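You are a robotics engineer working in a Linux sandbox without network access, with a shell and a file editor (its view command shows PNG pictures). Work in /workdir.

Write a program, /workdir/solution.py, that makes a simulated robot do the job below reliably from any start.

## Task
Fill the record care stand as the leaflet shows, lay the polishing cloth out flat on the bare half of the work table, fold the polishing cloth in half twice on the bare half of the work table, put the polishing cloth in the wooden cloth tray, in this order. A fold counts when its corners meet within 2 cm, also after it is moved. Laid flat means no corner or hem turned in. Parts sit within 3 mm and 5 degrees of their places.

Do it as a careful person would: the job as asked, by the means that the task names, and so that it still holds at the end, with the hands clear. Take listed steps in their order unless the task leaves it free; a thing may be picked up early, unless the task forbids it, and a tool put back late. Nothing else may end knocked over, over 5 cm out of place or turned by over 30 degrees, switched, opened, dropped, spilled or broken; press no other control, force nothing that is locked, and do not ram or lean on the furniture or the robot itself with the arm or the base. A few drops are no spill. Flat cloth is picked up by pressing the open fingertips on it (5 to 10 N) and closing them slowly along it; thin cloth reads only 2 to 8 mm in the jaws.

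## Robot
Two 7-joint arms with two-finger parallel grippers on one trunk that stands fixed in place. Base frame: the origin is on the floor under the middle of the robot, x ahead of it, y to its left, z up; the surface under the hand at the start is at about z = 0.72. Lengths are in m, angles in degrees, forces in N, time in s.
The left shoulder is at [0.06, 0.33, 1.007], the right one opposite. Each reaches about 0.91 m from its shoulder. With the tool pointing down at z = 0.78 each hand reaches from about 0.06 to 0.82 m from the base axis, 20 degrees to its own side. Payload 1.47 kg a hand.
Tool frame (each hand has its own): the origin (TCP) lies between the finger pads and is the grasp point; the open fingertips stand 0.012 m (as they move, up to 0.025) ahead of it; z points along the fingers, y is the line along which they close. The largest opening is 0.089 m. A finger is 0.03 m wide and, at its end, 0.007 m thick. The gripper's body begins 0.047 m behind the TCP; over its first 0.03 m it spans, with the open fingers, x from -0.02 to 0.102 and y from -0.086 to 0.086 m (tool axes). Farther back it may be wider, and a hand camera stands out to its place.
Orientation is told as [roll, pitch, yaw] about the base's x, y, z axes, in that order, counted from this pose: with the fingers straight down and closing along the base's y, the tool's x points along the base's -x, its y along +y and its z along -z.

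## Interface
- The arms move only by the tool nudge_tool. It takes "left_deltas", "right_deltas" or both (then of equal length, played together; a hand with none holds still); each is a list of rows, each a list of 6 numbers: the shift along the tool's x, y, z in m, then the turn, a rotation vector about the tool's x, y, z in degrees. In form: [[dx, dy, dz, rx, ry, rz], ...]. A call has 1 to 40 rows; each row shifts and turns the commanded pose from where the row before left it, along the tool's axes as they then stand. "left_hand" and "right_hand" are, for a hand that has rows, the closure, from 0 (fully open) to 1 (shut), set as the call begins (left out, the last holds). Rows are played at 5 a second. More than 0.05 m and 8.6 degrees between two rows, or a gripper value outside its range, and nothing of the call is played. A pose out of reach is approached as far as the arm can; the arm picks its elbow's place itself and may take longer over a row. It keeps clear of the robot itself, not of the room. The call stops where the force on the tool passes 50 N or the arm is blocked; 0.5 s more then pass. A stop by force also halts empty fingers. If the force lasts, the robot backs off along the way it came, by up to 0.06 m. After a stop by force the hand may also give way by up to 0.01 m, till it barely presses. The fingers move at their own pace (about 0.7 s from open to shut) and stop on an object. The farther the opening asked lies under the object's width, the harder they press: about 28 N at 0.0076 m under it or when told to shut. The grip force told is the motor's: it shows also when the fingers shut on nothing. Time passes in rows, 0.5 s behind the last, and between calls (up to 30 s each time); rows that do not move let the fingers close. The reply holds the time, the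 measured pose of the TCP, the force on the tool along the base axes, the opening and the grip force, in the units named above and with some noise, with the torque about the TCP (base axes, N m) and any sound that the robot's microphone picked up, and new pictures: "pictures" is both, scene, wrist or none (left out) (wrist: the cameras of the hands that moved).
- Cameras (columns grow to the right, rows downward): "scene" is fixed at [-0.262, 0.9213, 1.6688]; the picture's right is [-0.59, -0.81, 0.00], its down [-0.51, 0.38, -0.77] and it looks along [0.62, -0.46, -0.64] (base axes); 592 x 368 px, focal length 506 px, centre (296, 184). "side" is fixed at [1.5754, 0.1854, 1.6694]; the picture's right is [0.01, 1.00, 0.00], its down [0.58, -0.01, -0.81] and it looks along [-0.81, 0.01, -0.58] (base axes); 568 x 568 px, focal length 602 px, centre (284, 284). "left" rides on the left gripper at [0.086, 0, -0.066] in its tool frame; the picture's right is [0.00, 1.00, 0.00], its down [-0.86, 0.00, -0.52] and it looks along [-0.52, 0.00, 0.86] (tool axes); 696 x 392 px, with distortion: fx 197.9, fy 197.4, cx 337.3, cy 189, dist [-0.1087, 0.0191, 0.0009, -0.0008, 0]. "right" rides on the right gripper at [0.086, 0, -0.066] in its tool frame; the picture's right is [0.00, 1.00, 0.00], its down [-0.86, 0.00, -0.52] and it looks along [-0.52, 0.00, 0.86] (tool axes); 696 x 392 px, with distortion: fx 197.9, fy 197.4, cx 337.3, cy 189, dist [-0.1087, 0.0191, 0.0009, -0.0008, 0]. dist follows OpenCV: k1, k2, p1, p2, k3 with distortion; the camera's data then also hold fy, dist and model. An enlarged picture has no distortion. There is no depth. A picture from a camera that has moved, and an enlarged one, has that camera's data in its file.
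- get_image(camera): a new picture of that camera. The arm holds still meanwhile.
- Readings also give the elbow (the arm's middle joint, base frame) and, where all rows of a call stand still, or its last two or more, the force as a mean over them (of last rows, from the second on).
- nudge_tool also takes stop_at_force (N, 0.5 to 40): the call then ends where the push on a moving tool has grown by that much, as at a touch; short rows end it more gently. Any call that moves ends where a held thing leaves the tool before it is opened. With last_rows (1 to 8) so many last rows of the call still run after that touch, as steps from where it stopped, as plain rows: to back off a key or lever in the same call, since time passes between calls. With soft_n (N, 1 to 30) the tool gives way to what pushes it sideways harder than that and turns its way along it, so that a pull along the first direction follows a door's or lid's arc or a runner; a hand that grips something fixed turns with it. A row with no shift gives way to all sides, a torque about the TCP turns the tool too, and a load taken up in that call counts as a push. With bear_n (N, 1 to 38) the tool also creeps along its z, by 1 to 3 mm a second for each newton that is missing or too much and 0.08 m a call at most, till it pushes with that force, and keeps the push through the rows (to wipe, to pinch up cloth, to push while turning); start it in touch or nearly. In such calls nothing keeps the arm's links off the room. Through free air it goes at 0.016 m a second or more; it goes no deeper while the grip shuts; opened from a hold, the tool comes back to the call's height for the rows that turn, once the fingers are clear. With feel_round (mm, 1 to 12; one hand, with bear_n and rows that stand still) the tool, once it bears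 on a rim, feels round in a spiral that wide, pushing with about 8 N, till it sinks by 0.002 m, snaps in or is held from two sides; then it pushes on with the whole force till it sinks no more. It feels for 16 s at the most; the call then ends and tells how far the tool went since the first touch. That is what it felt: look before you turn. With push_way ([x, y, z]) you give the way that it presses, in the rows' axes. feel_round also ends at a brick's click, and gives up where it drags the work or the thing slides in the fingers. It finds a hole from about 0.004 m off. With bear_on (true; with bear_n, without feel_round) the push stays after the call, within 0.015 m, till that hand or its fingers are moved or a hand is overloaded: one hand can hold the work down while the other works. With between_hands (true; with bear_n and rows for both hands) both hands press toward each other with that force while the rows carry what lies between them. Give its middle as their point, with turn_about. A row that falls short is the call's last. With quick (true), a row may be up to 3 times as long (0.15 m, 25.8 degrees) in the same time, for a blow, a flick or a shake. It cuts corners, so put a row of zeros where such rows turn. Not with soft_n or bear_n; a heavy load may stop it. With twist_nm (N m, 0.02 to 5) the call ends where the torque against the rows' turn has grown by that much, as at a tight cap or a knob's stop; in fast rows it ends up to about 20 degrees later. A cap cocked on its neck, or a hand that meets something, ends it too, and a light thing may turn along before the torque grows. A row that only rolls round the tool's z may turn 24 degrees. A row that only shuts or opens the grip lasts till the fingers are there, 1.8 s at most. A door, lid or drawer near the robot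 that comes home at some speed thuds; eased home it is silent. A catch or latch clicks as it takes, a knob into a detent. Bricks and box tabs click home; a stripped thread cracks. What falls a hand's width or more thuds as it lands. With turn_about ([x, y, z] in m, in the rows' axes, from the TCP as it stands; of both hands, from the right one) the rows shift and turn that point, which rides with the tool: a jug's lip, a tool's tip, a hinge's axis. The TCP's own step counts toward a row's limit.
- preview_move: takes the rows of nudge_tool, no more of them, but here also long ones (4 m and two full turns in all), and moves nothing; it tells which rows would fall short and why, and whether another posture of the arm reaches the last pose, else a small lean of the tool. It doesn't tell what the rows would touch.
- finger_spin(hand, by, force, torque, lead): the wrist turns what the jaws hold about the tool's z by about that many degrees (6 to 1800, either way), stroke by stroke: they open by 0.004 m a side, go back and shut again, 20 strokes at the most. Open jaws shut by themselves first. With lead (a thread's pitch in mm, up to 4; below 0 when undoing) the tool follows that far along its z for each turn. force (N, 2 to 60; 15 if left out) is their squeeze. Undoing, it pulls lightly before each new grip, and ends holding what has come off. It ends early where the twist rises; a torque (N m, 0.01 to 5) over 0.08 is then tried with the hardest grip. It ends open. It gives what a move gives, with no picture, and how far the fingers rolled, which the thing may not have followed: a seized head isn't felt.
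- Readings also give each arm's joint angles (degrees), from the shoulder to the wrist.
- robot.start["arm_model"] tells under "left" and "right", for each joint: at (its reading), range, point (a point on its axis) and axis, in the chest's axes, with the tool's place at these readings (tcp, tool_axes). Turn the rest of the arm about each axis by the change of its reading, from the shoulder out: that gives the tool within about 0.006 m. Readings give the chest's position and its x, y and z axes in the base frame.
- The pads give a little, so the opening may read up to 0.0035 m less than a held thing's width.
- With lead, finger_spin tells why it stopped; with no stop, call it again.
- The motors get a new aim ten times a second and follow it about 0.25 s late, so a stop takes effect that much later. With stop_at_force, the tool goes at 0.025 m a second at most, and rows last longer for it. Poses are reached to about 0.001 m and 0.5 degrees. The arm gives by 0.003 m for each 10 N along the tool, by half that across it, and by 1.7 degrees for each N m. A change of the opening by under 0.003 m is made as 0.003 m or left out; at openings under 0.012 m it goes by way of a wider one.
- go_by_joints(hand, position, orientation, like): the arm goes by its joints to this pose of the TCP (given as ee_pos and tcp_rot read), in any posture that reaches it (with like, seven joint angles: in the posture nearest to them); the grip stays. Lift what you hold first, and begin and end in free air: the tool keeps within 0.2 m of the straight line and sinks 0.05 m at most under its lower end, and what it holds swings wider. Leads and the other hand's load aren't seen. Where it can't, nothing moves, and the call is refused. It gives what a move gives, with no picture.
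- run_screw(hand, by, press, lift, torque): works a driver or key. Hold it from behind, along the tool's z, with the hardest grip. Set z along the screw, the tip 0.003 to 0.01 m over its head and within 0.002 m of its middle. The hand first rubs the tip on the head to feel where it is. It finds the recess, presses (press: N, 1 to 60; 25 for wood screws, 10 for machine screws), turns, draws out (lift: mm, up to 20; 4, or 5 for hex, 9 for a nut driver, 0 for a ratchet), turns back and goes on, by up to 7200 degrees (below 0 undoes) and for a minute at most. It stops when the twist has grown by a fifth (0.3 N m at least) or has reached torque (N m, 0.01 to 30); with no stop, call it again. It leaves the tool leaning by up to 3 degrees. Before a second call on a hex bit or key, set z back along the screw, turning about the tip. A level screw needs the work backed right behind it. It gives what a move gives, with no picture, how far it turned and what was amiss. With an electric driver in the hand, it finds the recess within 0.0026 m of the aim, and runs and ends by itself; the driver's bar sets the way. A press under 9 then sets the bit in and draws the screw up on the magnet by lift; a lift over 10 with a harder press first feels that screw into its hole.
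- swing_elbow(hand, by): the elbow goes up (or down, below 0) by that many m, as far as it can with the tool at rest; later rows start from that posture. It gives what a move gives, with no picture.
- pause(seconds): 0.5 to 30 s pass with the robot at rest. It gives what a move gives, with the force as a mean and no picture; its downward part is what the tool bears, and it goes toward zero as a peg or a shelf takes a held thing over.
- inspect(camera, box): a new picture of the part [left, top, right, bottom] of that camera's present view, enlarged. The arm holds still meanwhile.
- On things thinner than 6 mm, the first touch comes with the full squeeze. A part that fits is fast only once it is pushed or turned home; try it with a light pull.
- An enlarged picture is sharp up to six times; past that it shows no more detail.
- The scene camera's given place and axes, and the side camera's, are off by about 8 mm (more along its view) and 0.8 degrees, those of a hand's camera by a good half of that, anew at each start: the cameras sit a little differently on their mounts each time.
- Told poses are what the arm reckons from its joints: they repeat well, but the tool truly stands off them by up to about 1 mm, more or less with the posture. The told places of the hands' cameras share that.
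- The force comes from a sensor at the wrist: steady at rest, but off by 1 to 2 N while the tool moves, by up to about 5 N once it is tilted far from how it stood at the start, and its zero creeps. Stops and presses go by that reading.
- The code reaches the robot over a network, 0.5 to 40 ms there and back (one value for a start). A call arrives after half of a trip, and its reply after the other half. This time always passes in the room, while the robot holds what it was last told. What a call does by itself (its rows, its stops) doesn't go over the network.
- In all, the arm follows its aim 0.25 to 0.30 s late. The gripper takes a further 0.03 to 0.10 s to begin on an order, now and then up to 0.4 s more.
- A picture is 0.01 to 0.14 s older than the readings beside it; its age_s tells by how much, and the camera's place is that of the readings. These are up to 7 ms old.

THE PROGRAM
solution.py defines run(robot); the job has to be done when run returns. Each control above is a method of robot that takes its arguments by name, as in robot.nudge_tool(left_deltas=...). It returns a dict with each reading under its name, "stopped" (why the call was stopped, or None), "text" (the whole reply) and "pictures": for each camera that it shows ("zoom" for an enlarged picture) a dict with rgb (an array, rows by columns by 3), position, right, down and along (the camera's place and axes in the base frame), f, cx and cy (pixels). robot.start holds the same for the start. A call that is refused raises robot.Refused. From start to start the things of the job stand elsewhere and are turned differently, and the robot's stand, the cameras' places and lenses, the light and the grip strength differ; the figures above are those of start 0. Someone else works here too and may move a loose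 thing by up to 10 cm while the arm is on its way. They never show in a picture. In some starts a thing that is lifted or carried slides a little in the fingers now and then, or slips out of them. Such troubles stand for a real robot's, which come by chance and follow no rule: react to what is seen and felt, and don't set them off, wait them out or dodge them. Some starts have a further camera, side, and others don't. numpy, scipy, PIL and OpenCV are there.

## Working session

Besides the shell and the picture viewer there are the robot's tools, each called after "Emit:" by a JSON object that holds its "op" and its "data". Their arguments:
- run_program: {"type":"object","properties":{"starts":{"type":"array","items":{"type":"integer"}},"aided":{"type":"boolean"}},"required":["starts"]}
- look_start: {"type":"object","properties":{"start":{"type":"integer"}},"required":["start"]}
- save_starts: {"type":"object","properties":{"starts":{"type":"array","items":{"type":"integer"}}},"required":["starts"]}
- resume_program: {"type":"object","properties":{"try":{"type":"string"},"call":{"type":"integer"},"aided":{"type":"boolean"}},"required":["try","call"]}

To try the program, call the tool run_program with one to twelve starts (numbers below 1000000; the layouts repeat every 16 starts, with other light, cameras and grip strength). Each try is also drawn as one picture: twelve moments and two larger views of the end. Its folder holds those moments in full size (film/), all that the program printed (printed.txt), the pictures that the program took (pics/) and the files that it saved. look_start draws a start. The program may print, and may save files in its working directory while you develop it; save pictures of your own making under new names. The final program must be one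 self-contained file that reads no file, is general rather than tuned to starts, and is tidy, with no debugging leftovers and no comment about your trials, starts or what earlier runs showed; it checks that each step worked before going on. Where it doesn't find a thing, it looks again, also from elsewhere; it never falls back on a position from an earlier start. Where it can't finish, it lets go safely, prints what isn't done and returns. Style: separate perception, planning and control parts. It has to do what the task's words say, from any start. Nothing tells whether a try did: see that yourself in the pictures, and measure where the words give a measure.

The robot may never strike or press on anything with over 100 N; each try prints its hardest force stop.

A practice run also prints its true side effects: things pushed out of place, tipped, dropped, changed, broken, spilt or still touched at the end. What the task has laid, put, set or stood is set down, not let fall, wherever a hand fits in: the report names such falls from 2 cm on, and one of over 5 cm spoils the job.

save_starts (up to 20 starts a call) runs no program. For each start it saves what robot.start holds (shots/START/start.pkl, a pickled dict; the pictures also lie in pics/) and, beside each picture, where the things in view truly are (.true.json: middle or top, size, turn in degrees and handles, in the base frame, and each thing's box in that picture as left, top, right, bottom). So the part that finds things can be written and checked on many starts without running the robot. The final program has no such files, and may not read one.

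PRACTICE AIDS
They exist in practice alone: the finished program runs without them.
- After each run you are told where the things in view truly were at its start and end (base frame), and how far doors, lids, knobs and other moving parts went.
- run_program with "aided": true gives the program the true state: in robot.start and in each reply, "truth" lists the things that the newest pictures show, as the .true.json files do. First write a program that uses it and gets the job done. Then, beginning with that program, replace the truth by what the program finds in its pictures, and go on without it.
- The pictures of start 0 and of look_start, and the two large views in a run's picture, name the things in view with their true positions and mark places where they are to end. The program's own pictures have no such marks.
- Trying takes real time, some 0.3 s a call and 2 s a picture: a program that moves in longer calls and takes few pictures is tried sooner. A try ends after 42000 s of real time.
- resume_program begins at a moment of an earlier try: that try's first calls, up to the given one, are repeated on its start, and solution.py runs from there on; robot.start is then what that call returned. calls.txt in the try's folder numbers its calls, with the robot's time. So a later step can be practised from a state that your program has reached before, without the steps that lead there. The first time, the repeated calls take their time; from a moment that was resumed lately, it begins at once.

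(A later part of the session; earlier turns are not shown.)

```bash
cd /workdir && ls && wc -l src/*.py
```

```text
__pycache__
al.py
build.py
cache
cal_test.py
col.py
colstat.py
dbg.py
dev.py
dims.json
dims.py
e1.py
e2.py
e3.py
e_flat.py
ed.py
fl.py
jw.py
kin.py
last.py
lg.sh
lib.py
ll.sh
lq.sh
mock.py
mont.py
oc.py
ortho.py
pick.py
pics
runs
shots
show.py
solution.py
sq.py
src
src_ctx10
src_ctx11
src_ctx8
st.sh
start0
summ.py
t.py
t1.py
t2.py
t3.py
v
xf.py
xp.py
xq.py
    15 src/a_head.py
   204 src/b_geometry.py
   122 src/b_things.py
   334 src/c_edges.py
   138 src/d_cloth.py
   129 src/e_plan.py
   202 src/f_cloth.py
   106 src/g_control.py
   300 src/h_stand.py
   527 src/i_cloth.py
    10 src/z_run.py
  2087 total
```

```bash
cd /workdir && cat src/f_cloth.py
```

```text
# ======================================================================================
# Planning: where to pinch the cloth and how to lead it
# ======================================================================================

HALF = CLOTH_SIDE / 2
AHEAD, LEFTWARD = np.eye(3)[:2]
CORNERS = np.array([[-1, -1, 0], [1, -1, 0], [1, 1, 0], [-1, 1, 0]], float)
HEM_INSET = 0.052
SIDE_INSET = 0.028
TIP_OPENING = 0.03
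CREASE_OPENING = 0.046
GATHER_OPENING = 0.064
EDGE_OPENING = 0.034
PINCH_FORCE = 10
FLAT_WITHIN = 0.0105
SIZES = ((CLOTH_SIDE, CLOTH_SIDE), (HALF, CLOTH_SIDE), (HALF, HALF))

# Stances are the yaws of hands that work side by side: with their cameras inward, outward, or both to the right.
WIDE = {"left": 90, "right": -90}
CLOSE = {"left": -90, "right": 90}
SPREADING = {"left": 90, "right": 120}


def fingertips(pose, gap=0.0):
    return pose.at + fingertip_reach(gap) * pose.axes[:, 2]


def tip_pose(side, tip, axes):
    """The pose of the tool that has its shut fingertips at tip, leaning as much as the arm needs."""
    for _ in range(2):
        axes = within_reach(side, Pose(tip - fingertip_reach(0.0) * axes[:, 2], axes)).axes
    return Pose(tip - fingertip_reach(0.0) * axes[:, 2], axes)


def pinch_pose(side, point, closing, opening, turn=100, obstacles=()):
    """The pose that has both open fingertips level at a point, closing along a heading, or None.
    Of the two ways round, it takes the one whose wrist is turned nearest to turn."""
    skin = hand_shape(opening).skin(0.015)
    for lean in range(0, 21, 2):
        tip = point + UP * 0.015 * np.sin(np.radians(lean))
        leaning = [tool_axes(0, pitch, yaw) for pitch in (-lean, lean) for yaw in (closing - 90, closing + 90)]
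        poses = [Pose(tip - fingertip_reach(opening) * axes[:, 2], axes) for axes in leaning]
        for pose in sorted(poses, key=lambda pose: abs(wrist_turn(side, pose) - turn)):
            if (all(reachable(side, pose.shifted(UP * rise), MOST_TURN) for rise in (0, 0.05))
                    and (clearances(pose.world(skin), obstacles) > 0.012).all()):
                return pose
    return None


def press_pose(side, frame, point):
    """The pose that has the shut fingertips at a point of the frame, leaning about its y so that their whole width bears."""
    for lean in range(41):
        axes = turned(LEFTWARD * -np.radians(lean)) @ tool_axes(0, 0, WIDE[side])
        pose = frame.carrying(Pose(point + UP * 0.007 * np.sin(np.radians(lean)) - fingertip_reach(0.0) * axes[:, 2], axes))
        if stretch(side, pose) < ARM_LENGTH - 0.008:
            break
    return pose


def upright(side, pose, tip):
    """Axes with the fingers straight down and as near to the pose's yaw as the wrist allows at tip."""
    turn = wrist_turn(side, pose) + SIDES[side] * wrapped(heading(pose.at - SHOULDERS[side]) - heading(tip - SHOULDERS[side]))
    return tool_axes(0, 0, yaw_for(side, tip, np.clip(turn, 15, MOST_TURN)))


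def side_gaps(outline, oblong, size, corner_margin=0.02):
    """For the near, right, far and left side of an oblong, how far points along it lie outside the outline."""
    corners = oblong.world(CORNERS * [*size, 0] / 2)
    gaps = []
    for a, b in zip(np.roll(corners, 1, axis=0), corners):
        gaps.append(outline.gap(np.linspace(a + corner_margin * unit(b - a), b - corner_margin * unit(b - a), 40)))
    return np.array(gaps)


def open_hem(outline, facing, shortest=0.28):
    """A hem that lies open from corner to corner and faces about along a heading: its middle as a frame
    with x inward, and its length. None if there is no such hem."""
    corners = [point for point, _, angle in outline.spikes() if 60 < angle < 125]
    for a, b in itertools.permutations(corners, 2):
        hem, length = Pose((a + b) / 2, about_up(heading(b - a) - 90)), apart(a, b)
        if not shortest < length < 0.33 or abs(wrapped(heading(-hem.axes[:, 0]) - facing)) > 30:
            continue
        inside = [[x, y * (length / 2 - SIDE_INSET), 0] for x in (0.03, 0.06, 0.09) for y in (-1, 0, 1)]
        if np.abs(outline.gap(np.linspace(a, b, 30))).max() < 0.016 and outline.gap(hem.world(inside)).max() < -0.012:
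            return hem, length
    return None


def paired_pinches(frame, line, length):
    """Poses for both hands that pinch across a line near its ends, or None. line is its middle, with y along it."""
    ends = [line.world([0, sign * (length / 2 - SIDE_INSET), 0]) for sign in (1, -1)]
    closing = heading(frame.carrying(line).axes[:, 0])
    poses = {side: pinch_pose(side, frame.world(end), closing, CREASE_OPENING)
             for side, end in zip(SIDES, sorted(ends, key=lambda end: -end[1]))}
    return poses if all(poses.values()) and min(end[0] for end in ends) > 0.042 else None


def close_pinch(side, line, place, opening):
    """The pose of a hand that pinches across a line close beside the other hand, at a place along the line's y."""
    axes = tool_axes(0, 0, CLOSE[side])
    return line.carrying(Pose(place * LEFTWARD - fingertip_reach(opening) * axes[:, 2], axes))


def crease_pinch(packet):
    """The right hand's pose for taking the folded cloth by the middle of its last crease: one fingertip bears on
    the cloth just behind the crease, which lifts it, and the other is rolled down to the table before it."""
    axes = turned(LEFTWARD * np.radians(4)) @ tool_axes(0, 0, -90)
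    tip = np.array([HALF / 2 - 0.023 + EDGE_OPENING / 2, 0, 0.002])
    return packet.carrying(Pose(tip - fingertip_reach(EDGE_OPENING) * axes[:, 2], axes))


def hem_pinches(frame, outline, facing):
    found = open_hem(outline, facing)
    return found and paired_pinches(frame, found[0].carrying(Pose([HEM_INSET, 0, 0])), found[1])


def faults(outline, square):
    """For each of the square's CORNERS, how far the outline strays from it or from the sides next to it."""
    sides = side_gaps(outline, square, SIZES[0])
    sides = np.maximum(sides + 0.002, -sides - 0.001)
    beside = np.maximum(sides[:, 20:].max(axis=1), np.roll(sides[:, :20].max(axis=1), -1))
    return np.maximum(outline.gap(square.world(CORNERS * HALF)), beside)


def find_folded(outline, folds, facing):
    """The pose of the cloth if the outline shows it neatly folded so many times, or None. Its x points to the last
    crease, which lies about along the heading facing."""
    oblong = fit_oblong(outline, SIZES[folds], facing)
    sides = side_gaps(outline, oblong, SIZES[folds])
    excess = -(np.median(sides[:2], axis=1) + np.median(sides[2:], axis=1))
    return oblong if np.abs(sides).max() < 0.012 and excess.max() < 0.011 else None


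def lies_in_tray(outline, tray):
    """Whether the outline is that of the twice folded cloth and lies within the walls of the tray at this pose."""
    packet = fit_oblong(outline, SIZES[2], heading(tray.axes[:, 0]))
    return (np.abs(tray.local(outline.points)[:, :2]).max() < TRAY_ROOM / 2 + 0.003
            and np.abs(side_gaps(outline, packet, SIZES[2])).max() < 0.018)


def lies_at(pose, goal, distance, angle):
    return apart(pose.at, goal.at) < distance and np.linalg.norm(pose.turn_to(goal)) < angle


def grip_pose(side, grip, opening, obstacles, turn=None):
    """A pose for pinching at a grip, closing as nearly along its x as the arm can, or None.
    Unless a turn of the wrist is asked for, it has the camera over the cloth, which lies toward the grip's -y."""
    turn = turn or wrist_turn(side, grip.carrying(Pose(np.zeros(3), tool_axes(0, 0, 90))))
    for swerve in (0, 15, -15, 30, -30, 45, -45, 60, -60, 75, -75, 90):
        pose = pinch_pose(side, grip.at, heading(grip.axes[:, 0]) + swerve, opening, turn, obstacles)
        if pose is not None:
            return pose
    return None


def has_footing(points, tray):
    """How far each point lies within the places where fingers can stand: off the tray's rim and the table's edge."""
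    points = np.atleast_2d(points)
    off_rim = np.abs(np.abs(tray.local(points)[:, :2]).max(axis=1) - TRAY_ROOM / 2)
    return np.minimum(off_rim - 0.03, points[:, 0] - 0.018)


def middle_grip(outline, tray):
    """The grip that lies deepest in the outline."""
    points = outline.middle + outline.plan.cells[::4, ::4].reshape(-1, 3)
    return Pose(points[np.minimum(-outline.gap(points), has_footing(points, tray)).argmax()])


def tip_grip(point, inward):
    return Pose(point + 0.025 * inward, about_up(heading(inward) + 90))


def corner_grip(corner):
    return tip_grip(corner.at, unit(corner.axes[:, 0] + corner.axes[:, 1]))


def tip_grips(outline, tray):
    """Grips for drawing the cloth out: by its square corners, or else by any tip."""
    corners = sorted(outline.corners(), key=lambda corner: corner.at[0])
    tips = [spike[:2] for spike in outline.spikes() if all(apart(spike[0], corner.at) > 0.025 for corner in corners)]
    grips = [*map(corner_grip, corners), *itertools.starmap(tip_grip, tips)]
    return [grip for grip in grips if has_footing(grip.at, tray)[0] > 0][:3]


def side_grip(outline, held):
    """A grip at the fuller side of the drawn-out cloth, nearly a hem's length from the held point, or None."""
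    held = at_height(held, 0)
    length = heading(max(outline.points - held, key=np.linalg.norm))
    pads = [[x * (CREASE_OPENING / 2 + 0.004), 0, 0] for x in (-1, 0, 1)]
    for distance in (0.275, 0.26, 0.245, 0.23):
        for aside in np.outer(np.arange(40, -1, -1), (1, -1)).ravel():
            grip = Pose(held, about_up(length + aside - 90)).carrying(Pose(LEFTWARD * distance))
            if outline.gap(grip.world(pads)).max() < -0.01 and grip.at[0] > 0.04:
                return grip
    return None


def next_grip(outline, held):
    """The grip by the corner that hung lowest under the held one, and so is next to it on a hem, or None."""
    grips = [grip for grip in map(corner_grip, outline.corners())
             if apart(grip.at, held) > 0.17 and 0.018 < grip.at[0] < held[0] - 0.08 and grip.at[1] < held[1] + 0.21]
    return min(grips, key=lambda grip: grip.at[1], default=None)
```

```bash
cd /workdir && cat src/i_cloth.py
```

```text
# ======================================================================================
# The job, steps 2 to 4: the cloth
# ======================================================================================

RESTING = {"left": Pose([0.34, 0.58, 1.05], tool_axes(0, 0, 80)), "right": Pose([0.36, -0.36, 1.05], tool_axes(0, 0, -50))}
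BENCH_LOOKS = (([0.07, 0.0, 0.42], 0), ([0.20, 0.10, 0.33], 25), ([0.03, 0.14, 0.44], 10))
BENCH_MIDDLE = np.array([0.18, 0.0, 0.0])
BOTH = ("left", "right")
ROUNDS = 40


class Bench:
    """The bare strip of table between the board and the tray, and the hands' moves over it. Places are given
    in its frame: from the middle of its near edge, x into the table, y to the left, z up from the top."""

    def __init__(self, rig, board):
        self.rig = rig
        self.board = board
        self.frame = Pose(at_height(board.world([-0.2, -0.33, 0]), TABLE_Z), board.axes)
        self.tray = None
        self.width = 0.0
        self.holding = set()
        self.free_torques = {}

    def survey(self):
        """Finds the table's edge and the tray, and centres the frame between the tray and the board."""
        for eye, yaw in BENCH_LOOKS:
            self.bring_camera(eye, [0.12, 0, 0], yaw)
            view = self.rig.look("left", self.frame.world([[x, y, 0] for x in (-0.08, 0.3) for y in (-0.5, 0.25)]))
            edge = find_table_edge(view, self.board)
            self.tray = edge and find_tray(view, edge)
            if self.tray:
                right, left = edge.local(self.tray.skin(0.05))[:, 1].max(), edge.local(self.board.skin(0.05))[:, 1].min()
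                self.frame, self.width = edge.carrying(Pose([0, (left + right) / 2, 0])), left - right
                return
        raise Unfinished("the table's edge and the wooden cloth tray weren't found")

    def tray_lane(self):
        """The tray's middle, with x pointing from the bare strip into the tray."""
        tray = self.frame.relative(self.tray)
        return Pose(tray.at, about_up(wrapped(heading(tray.axes[:, 0]), 90) - 90))

    # ---- looking ----

    def bring_camera(self, eye, target, yaw):
        pose = look_pose("left", self.frame.world(eye), self.frame.world(target), heading(self.frame.axes[:, 0]) + yaw)
        self.travel({"left": pose} if self.holding else {"left": pose, "right": RESTING["right"]}, 0.18, {"left": 0.0})

    def view(self, look, middle):
        """A view of the table about a middle, from one of the BENCH_LOOKS or from part of the way toward that middle."""
        eye, yaw = BENCH_LOOKS[look]
        self.bring_camera(eye + 0.45 * middle * LEFTWARD, middle + AHEAD * 0.02, yaw)
        return self.rig.look("left", self.frame.world(middle + [[x, y, 0] for x in (-0.21, 0.2) for y in (-0.27, 0.27)]))

    def follow_tray(self):
        """Brings the tray's place up to date."""
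        view = self.rig.look("left", around(self.tray.at, 0.22))
        tray = fit_tray(view, self.tray) or find_tray(view, self.frame)
        if tray is None:
            self.survey()
        else:
            self.tray = tray

    def obstacles(self):
        """What a hand has to keep off besides the table: the board with its load, and a hand that holds the cloth."""
        return [Body(LADEN_BOARD, self.board.at, self.board.axes), *map(self.rig.hand, self.holding)]

    # ---- moving ----

    def move(self, paths, *pace, **options):
        stopped = self.rig.move(paths, *pace, **options)
        if stopped:
            raise Setback(stopped)

    def tip(self, side):
        return self.frame.local(fingertips(self.rig.pose(side), self.rig.gap(side)))

    def travel(self, goals, height, gaps=None):
        """Takes hands to their goals, with the TCP at least so high over the table on the way."""
        paths = {}
        for side, goal in goals.items():
            ends = [within_reach(side, Pose(at_height(pose.at, max(pose.at[2], TABLE_Z + height)), pose.axes))
                    for pose in (self.rig.pose(side), goal)]
            paths[side] = [ends[0], *(within_reach(side, pose) for pose in between(side, *ends)), goal]
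        longest = max(map(len, paths.values()))
        self.move({side: [path[round(k * (len(path) - 1) / (longest - 1))] for k in range(longest)] for side, path in paths.items()},
                  0.22, gaps, 1)

    def rest(self, *sides):
        self.travel({side: RESTING[side] for side in sides}, 0.2)

    def lead(self, tracks, speed, stance=None, **options):
        """Leads the fingertips of each hand along its track, in a stance or else with the yaw that it has."""
        def axes(side, point):
            return self.frame.axes @ tool_axes(0, 0, stance[side]) if stance else upright(side, self.rig.pose(side), point)

        return self.rig.move({side: [tip_pose(side, point, axes(side, point)) for point in self.frame.world(track)]
                              for side, track in tracks.items()}, speed, **options)

    def carry(self, tracks, speed, stance=None, **options):
        """Leads hands that hold the cloth, and makes sure that they still do."""
        stopped = self.lead(tracks, speed, stance, **options)
        if stopped:
            raise Setback(stopped)
        self.check_hold()

    def check_hold(self):
        if any(self.rig.gap(side) < 0.0011 for side in self.holding):
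            raise Setback("the fingers don't hold the cloth")

    def hover(self, poses, gap, clear=0.004, outline=None):
        """Brings the fingertips down to just over each hand's pose, making sure that the cloth still has its outline."""
        over = {side: pose.shifted(UP * 0.035) for side, pose in poses.items()}
        if len(poses) == 2:
            room = max(0.26 - apart(*(pose.at for pose in poses.values())), 0) / 2 * self.frame.axes[:, 1]
            over = {side: pose.shifted(SIDES[side] * room) for side, pose in over.items()}
        self.travel(over, 0.09, dict.fromkeys(poses, gap))
        if outline and outline.disagreement(self.rig.look(next(iter(poses)))) > 0.001:
            raise Setback("the cloth has been moved")
        self.move({side: [pose.shifted(UP * 0.03)] for side, pose in poses.items()}, 0.07, rest=0)
        self.lower(poses, clear)

    def lower(self, poses, clear=0.004):
        """Lowers hands to just over their poses, and notes the torques that they feel in free air."""
        self.move({side: [pose.shifted(UP * clear)] for side, pose in poses.items()}, 0.07)
        self.free_torques.update({side: self.rig.torque(side) for side in poses})

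    def touch(self, poses, gap, force, clear=0.004):
        """Brings the fingertips down at each hand's pose till they bear on the cloth."""
        self.hover(poses, gap, clear)
        self.bear(list(poses), force)

    def bear(self, sides, force):
        for _ in range(4):
            self.rig.hold(sides, 2, bear_n=force)
            if all(self.rig.force(side)[2] > 0.5 * force for side in sides):
                if any(self.tip(side)[2] > 0.03 for side in sides):
                    break
                return
        raise Setback("the fingertips don't bear on the cloth")

    def imbalance(self, side):
        """The torque by which one fingertip bears more than the other."""
        return (self.rig.torque(side) - self.free_torques[side])[0]

    def level(self, sides, force, gap=None):
        """Rolls hands that bear on the cloth so that both fingertips press alike, while the fingers go to the opening gap."""
        rows = {side: [[0.0, 0.0, 0.0, float(np.clip(3.0 * self.imbalance(side), -0.7, 0.7)), 0.0, 0.0], [0.0] * 6, [0.0] * 6] for side in sides}
        self.rig.play(rows, None if gap is None else dict.fromkeys(sides, gap), bear_n=force)

    def bear_evenly(self, sides, force):
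        self.bear(sides, force)
        for _ in range(3):
            if max(abs(self.imbalance(side)) / self.rig.gap(side) for side in sides) < 0.15 * force:
                break
            self.level(sides, force)

    def gather(self, sides, opening, force=PINCH_FORCE):
        """Presses the open fingertips on the cloth and shuts them along it, step by step."""
        self.holding.update(sides)
        self.bear_evenly(sides, force)
        for gap in (*np.arange(opening - 0.008, 0.02, -0.008), 0.0):
            self.level(sides, force, gap)
        self.check_hold()

    def pinch(self, poses, opening, clear=0.004, outline=None, force=PINCH_FORCE):
        """Pinches the cloth up at each hand's pose and lifts it a little."""
        self.hover(poses, opening, clear, outline)
        self.gather(list(poses), opening, force)
        self.move({side: [self.rig.pose(side).shifted(UP * 0.025)] for side in poses}, 0.08, rest=0)
        self.check_hold()

    def open(self, sides, gap):
        self.rig.hold(sides, 2, gap)
        self.holding.difference_update(sides)

    def let_go(self, sides, gap=0.04, sweep=(0, 0, 0)):
        """Opens the fingers where they are, sweeps them aside and lifts them out of the cloth."""
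        self.open(sides, gap)
        paths = {}
        for side in sides:
            pose = self.rig.pose(side)
            tip = fingertips(pose) + self.frame.axes @ sweep
            paths[side] = [tip_pose(side, tip, pose.axes), tip_pose(side, tip + UP * 0.06, upright(side, pose, tip))]
        self.move(paths, 0.1, rest=0)

    def put_down(self):
        """Lays whatever the hands hold on the strip, and lets go of it there."""
        if self.holding:
            middle = np.mean([self.tip(side) for side in self.holding], axis=0)
            if middle[2] < 0.04 and middle[0] > 0.03 and abs(middle[1]) < 0.2:
                track = np.array([at_height(middle, 0.012)])
            else:
                track = np.array([at_height(middle, max(middle[2], 0.06)), [0.27, 0, 0.06], [0.27, 0, 0.025]])
            self.lead({side: track + at_height(self.tip(side) - middle, 0) for side in self.holding}, 0.12, rest=1)
            self.let_go(list(self.holding))

    def rest_free_hands(self):
        for side in sorted(set(BOTH) - self.holding, key=lambda side: -self.tip(side)[2]):
            self.rest(side)

    def withdraw(self):
        """Lays down whatever the hands hold and takes them away, as far as that can be done."""
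        for step in (self.rest_free_hands, self.put_down, self.rest_free_hands):
            with contextlib.suppress(Setback):
                step()

    def press(self, points):
        """Presses each hand's shut fingers on the cloth at its point."""
        self.touch({side: press_pose(side, self.frame, np.array(point)) for side, point in points.items()}, 0.0, 4)

    def slide(self, points):
        """Slides each hand that presses on the cloth to its point."""
        self.move({side: [press_pose(side, self.frame, np.array(point))] for side, point in points.items()}, 0.07, rest=1, bear_n=4)

    def lift_off(self, sides):
        self.move({side: [within_reach(side, self.rig.pose(side).shifted(UP * 0.05))] for side in sides}, 0.15, rest=0)

    def shift_cloth(self, start, goal):
        """Presses the left hand's open fingers on the cloth and slides and turns it from one pose to another."""
        turn = wrapped(heading(goal.axes[:, 0]) - heading(start.axes[:, 0]))
        shift = self.frame.world(goal.at) - self.frame.world(start.at)
        pose = pinch_pose("left", self.frame.world(start.at), heading(self.frame.carrying(start).axes[:, 1]), 0.08, 110 - turn / 2)
        if pose is None:
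            raise Setback("the cloth is out of reach")
        self.touch({"left": pose}, 0.08, 5)
        pose = self.rig.pose("left")
        self.rig.move({"left": [Pose(pose.at + shift, about_up(turn) @ pose.axes)]}, 0.07, rest=1, bear_n=5)
        self.lift_off(["left"])


class ClothWork:
    """Lays the cloth flat, folds it twice and puts it in the tray."""

    def __init__(self, rig, bench):
        self.rig = rig
        self.bench = bench
        self.folds = 0
        self.crease = 0.0
        self.is_put = False
        self.remedies = []
        self.setbacks = 0

    def observe(self, looks=(0,), middle=BENCH_MIDDLE):
        views = [self.bench.view(look, middle) for look in looks]
        return Outline(views, self.bench.frame, middle + UP * (0.0015 + 0.0025 * self.folds))

    def find_cloth(self):
        """The cloth's outline, on the bare strip or in the tray, from one place after another."""
        middles = [BENCH_MIDDLE, at_height(self.bench.tray_lane().at, TRAY_FLOOR)]
        for look in range(len(BENCH_LOOKS)):
            for middle in middles[::-1] if self.is_put else middles:
                outline = self.observe((look,), middle)
                if outline.area > 0.005:
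                    return outline
        raise Unfinished("the polishing cloth isn't to be seen")

    def carry_both(self, track, span, speed, stance, step=0.0):
        """Leads both hands along a track, so far apart along the bench's y, and the right one higher by step."""
        self.bench.carry({"left": np.array(track) + [0, span / 2, 0], "right": np.array(track) + [0, -span / 2, step]},
                         speed, stance)

    def span(self):
        return apart(self.bench.tip("left"), self.bench.tip("right"))

    def midway(self):
        return (self.bench.tip("left") + self.bench.tip("right")) / 2

    # ---- laying flat ----

    def draw_out(self, grip, opening, clear, force=PINCH_FORCE):
        """Lifts the cloth by a grip and lays it out toward the tray in a long shape. The right hand keeps hold."""
        bench = self.bench
        pose = grip_pose("right", bench.frame.carrying(grip), opening, bench.obstacles())
        if pose is None:
            raise Setback("the cloth is out of reach")
        bench.rest("left")
        bench.pinch({"right": pose}, opening, clear, force=force)
        bench.carry({"right": [bench.tip("right") + UP * 0.08, [0.14, 0.06, 0.40]]}, 0.17, rest=0)
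        top = bench.frame.carrying(Pose([0.14, 0.08, 0.40], tool_axes(0, 0, SPREADING["right"])))
        turning = between("right", Pose(top.at, upright("right", self.rig.pose("right"), top.at)), top)
        bench.move({"right": [tip_pose("right", pose.at, pose.axes) for pose in turning]}, 0.17, rest=0)
        bench.carry({"right": [[0.14, 0.02, 0.34], [0.15, -0.2, 0.1], [0.15, -0.31, 0.05]]}, 0.17, SPREADING)

    def loosen(self, outline):
        """Lifts the top layer by its middle, so that folds fall open, and lays the cloth down again."""
        self.draw_out(middle_grip(outline, self.bench.tray_lane()), CREASE_OPENING, 0.025, 6)
        self.bench.put_down()

    def spread_by(self, grip, opening):
        """Takes a grip with the left hand, stretches the cloth between both hands and combs it over the table's edge.
        The right hand keeps hold."""
        bench = self.bench
        pose = grip_pose("left", bench.frame.carrying(grip), opening, bench.obstacles(), 100)
        if pose is None:
            raise Setback("the cloth is out of reach")
        bench.pinch({"left": pose}, opening, 0.006)
        self.peek('second')
        span = max(self.span() - 0.005, 0.21)
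        bench.carry({side: [at_height(bench.tip(side), 0.08)] for side in BOTH}, 0.17, rest=0)
        self.carry_both([[0.1, 0, 0.33]], span, 0.17, SPREADING)
        bench.lead({side: [[0.1, sign * 0.17, 0.33]] for side, sign in SIDES.items()}, 0.05, SPREADING, rest=0, stop_at_force=2.5)
        bench.check_hold()
        self.carry_both([[-0.05, 0, 0.33], [-0.05, 0, 0.2], [0.04, 0, 0.08], [0.14, 0, 0.04], [0.29, 0, 0.03], [0.3, 0, 0.015]],
                        self.span() - 0.006, 0.17, SPREADING)
        bench.let_go(["left"])

    def spread(self, outline):
        """Opens the cloth out till its near hem lies open from corner to corner."""
        bench = self.bench
        grips = tip_grips(self.observe((0, 1), outline.middle), bench.tray_lane())
        if self.setbacks >= len(grips):
            self.remedies.append("tangle")
            return
        self.draw_out(grips[self.setbacks], TIP_OPENING, 0.008)
        outline = self.observe()
        grip, opening = side_grip(outline, bench.tip("right")), CREASE_OPENING
        self.note(outline, grip)
        if grip is None:
            self.remedies.append("tangle")
            raise Setback("the cloth shows no second place to take it by")
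        for _ in range(3):
            self.spread_by(grip, opening)
            outline = self.observe()
            grip, opening = None if open_hem(outline, 180, 0.295) else next_grip(outline, bench.tip("right")), TIP_OPENING
            self.note(outline, grip)
            if grip is None:
                break
        bench.let_go(["right"])

    def comb_out(self, pinches):
        """Lifts the cloth by a hem and combs it over the table's edge, which opens the opposite hem."""
        self.bench.pinch(pinches, CREASE_OPENING)
        self.carry_both([at_height(self.midway(), 0.06), [0.1, 0, 0.26], [-0.05, 0, 0.26], [-0.05, 0, 0.15], [0.04, 0, 0.06],
                         [0.27, 0, 0.025], [0.285, 0, 0.015]], self.span() - 0.002, 0.15, WIDE)
        self.bench.let_go(BOTH)

    def lay_by_near_hem(self, pinches):
        """Lifts the cloth by its near hem and lays it down toward the robot till that hem hangs over the table's edge.
        One hand after the other lets go and presses on the far part, and then both draw the hem back over the edge."""
        bench = self.bench
        bench.pinch(pinches, CREASE_OPENING)
        span = self.span() - 0.002
        self.carry_both([self.midway() + [0.01, 0, 0.03], [0.2, 0, 0.2], [0.28, 0, 0.25], [0.315, 0, 0.25]], span, 0.15, WIDE)
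        self.carry_both([[0.31, 0, 0.232], [0.27, 0, 0.222], [0.23, 0, 0.207], [0.19, 0, 0.18], [0.08, 0, 0.075], [0.02, 0, 0.05],
                         [-0.022, 0, 0.046], [-0.02, 0, 0.02], [-0.014, 0, 0.008]], span, 0.12, WIDE)
        for side, sign in SIDES.items():
            bench.let_go([side], 0.03, [-0.012, 0, 0])
            bench.press({side: [0.14, sign * 0.13, 0]})
        bench.slide({side: [0.262, sign * 0.13, 0] for side, sign in SIDES.items()})
        bench.lift_off(BOTH)

    def pull_in(self, outline):
        """Slides cloth that hangs over the table's edge onto the table."""
        start = outline.centre + AHEAD * 0.04
        self.bench.press({"left": start})
        self.bench.slide({"left": [start[0] + np.clip(0.33 - outline.points[:, 0].max(), 0.02, 0.08), 0, 0]})
        self.bench.lift_off(["left"])

    def smooth(self, outline, square):
        """Slides the near hem over the table's edge, which opens what is tucked under there. Then one hand after
        the other goes to a far corner, and both draw these corners apart and pull the cloth back by them."""
        bench, points = self.bench, square.local(outline.points)
        near = points[:, 0].min()
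        slid = Pose([-0.055 - near, 0, 0])
        holds = {side: [near + 0.085, sign * 0.13, 0] for side, sign in SIDES.items()}
        bench.press({side: square.world(hold) for side, hold in holds.items()})
        bench.slide({side: slid.world(hold) for side, hold in holds.items()})
        corners = {side: slid.world(points[(points @ [1, sign, 0]).argmax()] - [0.012, sign * 0.002, 0]) for side, sign in SIDES.items()}
        for side in BOTH:
            bench.press({side: corners[side]})
        self.peek('corners')
        for pull in (0, 0.322 - max(corner[0] for corner in corners.values())):
            bench.slide({side: [corners[side][0] + pull, sign * (HALF + 0.001), 0] for side, sign in SIDES.items()})
        bench.lift_off(BOTH)

    def flatten(self, outline, square):
        """Applies the remedy that the outline calls for, or a more thorough one where that has just been tried."""
        wrong = faults(outline, square)
        near, far = (hem_pinches(self.bench.frame, outline, facing) for facing in (180, 0))
        is_square = outline.area > 0.87 * CLOTH_SIDE ** 2 and abs(heading(square.axes[:, 0])) < 12 and wrong[1:3].max() < 0.026
        done = self.remedies
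        if outline.points[:, 0].min() < 0.001 and done[-1:] != ["pull"]:
            done.append("pull")
            self.pull_in(outline)
        elif is_square and "smooth" not in done[-2:]:
            done.append("smooth")
            self.smooth(outline, square)
        elif near and done.count("near") <= done.count("comb"):
            self.lay_by_near_hem(near)
            done.append("near")
        elif (near or far) and done.count("comb") < 2:
            self.comb_out(far if far and (not near or wrong[[0, 3]].max() > wrong[1:3].max()) else near)
            done.append("comb")
        elif "tangle" in done:
            done.clear()
            self.loosen(outline)
        else:
            done.clear()
            self.spread(outline)

    # ---- folding ----

    def fold_first(self, outline, square):
        """Lifts the cloth by its middle line, so that it hangs in half, and combs it over the table's edge as it lays it down."""
        bench = self.bench
        pinches = paired_pinches(bench.frame, square, CLOTH_SIDE)
        if not pinches:
            self.shift(square, Pose([HALF + 0.015, 0, 0]))
            return
        bench.pinch(pinches, CREASE_OPENING, outline=outline)
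        span = self.span() - 0.001
        self.carry_both([at_height(self.midway(), 0.06), at_height(self.midway(), 0.16), [-0.04, 0, 0.16]], span, 0.15, WIDE)
        self.carry_both([[-0.04, 0, 0.06], [0.0, 0, 0.03], [0.05, 0, 0.012], [0.16, 0, 0.005]], span, 0.12, WIDE)
        bench.open(BOTH, 0.018)
        self.folds, self.crease, self.remedies = 1, 0.0, []
        self.carry_both([[0.165, 0, 0.014], [0.183, 0, 0.012], [0.191, 0, 0.0015]], span, 0.06, WIDE)
        bench.lift_off(BOTH)

    def fold_second(self, outline, strip):
        """Folds the strip in the same way. The right hand pinches the first crease, which has both layers, and lifts it
        to a tent, so that the left hand can gather both layers beside the hems."""
        bench = self.bench
        line = bench.frame.carrying(strip).carrying(Pose(np.zeros(3), about_up(90)))
        ridge, gathering = close_pinch("right", line, -0.07, CREASE_OPENING), close_pinch("left", line, 0.05, GATHER_OPENING)
        bench.hover({"left": gathering.shifted(UP * 0.016), "right": ridge}, CREASE_OPENING, outline=outline)
        bench.gather(["right"], CREASE_OPENING, 15)
        self.peek('ridge')
        ridge = self.rig.pose("right")
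        gathering = gathering.shifted(line.axes[:, 0] * line.local(fingertips(ridge))[0])
        for height in (0.035, 0.045):
            bench.move({"right": [ridge.shifted(UP * height)], "left": [gathering.shifted(UP * 0.03)]}, 0.06, {"left": GATHER_OPENING})
            self.peek('tent')
            bench.lower({"left": gathering})
            bench.gather(["left"], GATHER_OPENING, 6)
            self.peek('pinched')
            if self.rig.gap("left") < 0.008:
                break
            self.rig.hold(["left"], 3, GATHER_OPENING, bear_n=6)
        else:
            raise Setback("the layers don't rise to one ridge")
        span, middle, lane = self.span() - 0.001, at_height(self.midway(), 0), self.midway() * LEFTWARD
        self.carry_both([middle + UP * 0.06, middle + UP * 0.15, lane + [-0.04, 0, 0.15]], span, 0.15, CLOSE, 0.0165)
        self.carry_both(lane + [[-0.04, 0, 0.05], [0.0, 0, 0.025], [0.05, 0, 0.008], [0.15, 0, 0.004]], span, 0.12, CLOSE, 0.0165)
        bench.open(BOTH, 0.018)
        self.folds, self.crease, self.remedies = 2, 0.0, []
        self.carry_both([self.midway() + UP * 0.06], span, 0.15, CLOSE)
        self.carry_both([self.midway() + UP * 0.04], 0.28, 0.2, CLOSE)

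    def press_crease(self, packet):
        """Presses the packet's first crease shut, from the middle on. That brings its layers in line."""
        for place in (0.02, -0.02, -0.055):
            self.bench.touch({"right": press_pose("right", self.bench.frame, packet.world([place, 0.012 - HALF / 2, 0]))}, 0.0, 8, 0.025)

    def shift(self, pose, goal):
        self.bench.shift_cloth(pose, goal)
        self.crease = heading(goal.axes[:, 0])

    # ---- putting away ----

    def put_away(self, outline, packet):
        """Takes the folded cloth by its last crease and draws it over the rim into the tray."""
        bench, tray = self.bench, self.bench.tray_lane()
        bench.rest("left")
        bench.hover({"right": bench.frame.carrying(crease_pinch(packet))}, EDGE_OPENING, 0.005, outline)
        bench.bear(["right"], 5)
        bench.holding.add("right")
        for gap in (EDGE_OPENING - 0.012, 0.0):
            self.rig.hold(["right"], 2, gap, bear_n=5)
        self.peek('taken')
        if not 0.0013 < self.rig.gap("right") < 0.008:
            bench.let_go(["right"], EDGE_OPENING)
            raise Setback("the fingers haven't taken the crease")
        rim, end, stance = -TRAY_ROOM / 2, HALF / 2 - 0.014, heading(tray.axes[:, 0]) - 90
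        track = [[rim - 0.015, 0, 0.045], [rim + 0.03, 0, 0.045], [0, 0, 0.03], [end - 0.003, 0, 0.018], [end, 0, 0.012]]
        bench.carry({"right": [bench.tip("right") + 0.012 * packet.axes[:, 0] + UP * 0.025, *tray.world(track)]}, 0.08, {"right": stance})
        self.is_put = True
        bench.let_go(["right"], 0.024)

    # ---- the order of things ----

    def take_next_step(self):
        """Looks how the cloth lies and takes the step that is due. Returns whether all is done."""
        outline = self.find_cloth()
        self.report(outline)
        if self.folds == 2:
            self.bench.follow_tray()
            if lies_in_tray(outline, self.bench.tray_lane()):
                return True
        folded = find_folded(outline, self.folds, self.crease) if self.folds and not self.is_put else None
        if folded is None and self.folds == 2 and not self.is_put and not self.remedies and outline.area < 0.29 * CLOTH_SIDE ** 2:
            self.remedies.append("press")
            self.press_crease(fit_oblong(outline, SIZES[2], self.crease))
        elif folded is None:
            if self.folds:
                self.folds, self.is_put, self.remedies = 0, False, ["tangle"]
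            square = fit_oblong(outline, SIZES[0])
            if faults(outline, square).max() < FLAT_WITHIN:
                self.fold_first(outline, square)
            else:
                self.flatten(outline, square)
        elif self.folds == 1:
            goal = Pose([HALF + 0.018, -0.04, 0], about_up(-90))
            if lies_at(folded, goal, 0.015, 4):
                self.fold_second(outline, folded)
            else:
                self.shift(folded, goal)
        else:
            goal = self.bench.tray_lane().carrying(Pose([-(TRAY_ROOM + HALF) / 2 - 0.04, 0, 0]))
            if lies_at(folded, goal, 0.015, 6):
                self.put_away(outline, folded)
            else:
                self.shift(folded, goal)
        return False

    def finish(self):
        trouble = "the cloth doesn't come to lie as it should"
        for _ in range(ROUNDS):
            try:
                if self.take_next_step():
                    return
                self.setbacks = 0
            except Setback as setback:
                trouble = str(setback)
                self.setbacks += 1
                self.bench.withdraw()
        raise Unfinished(trouble)
```

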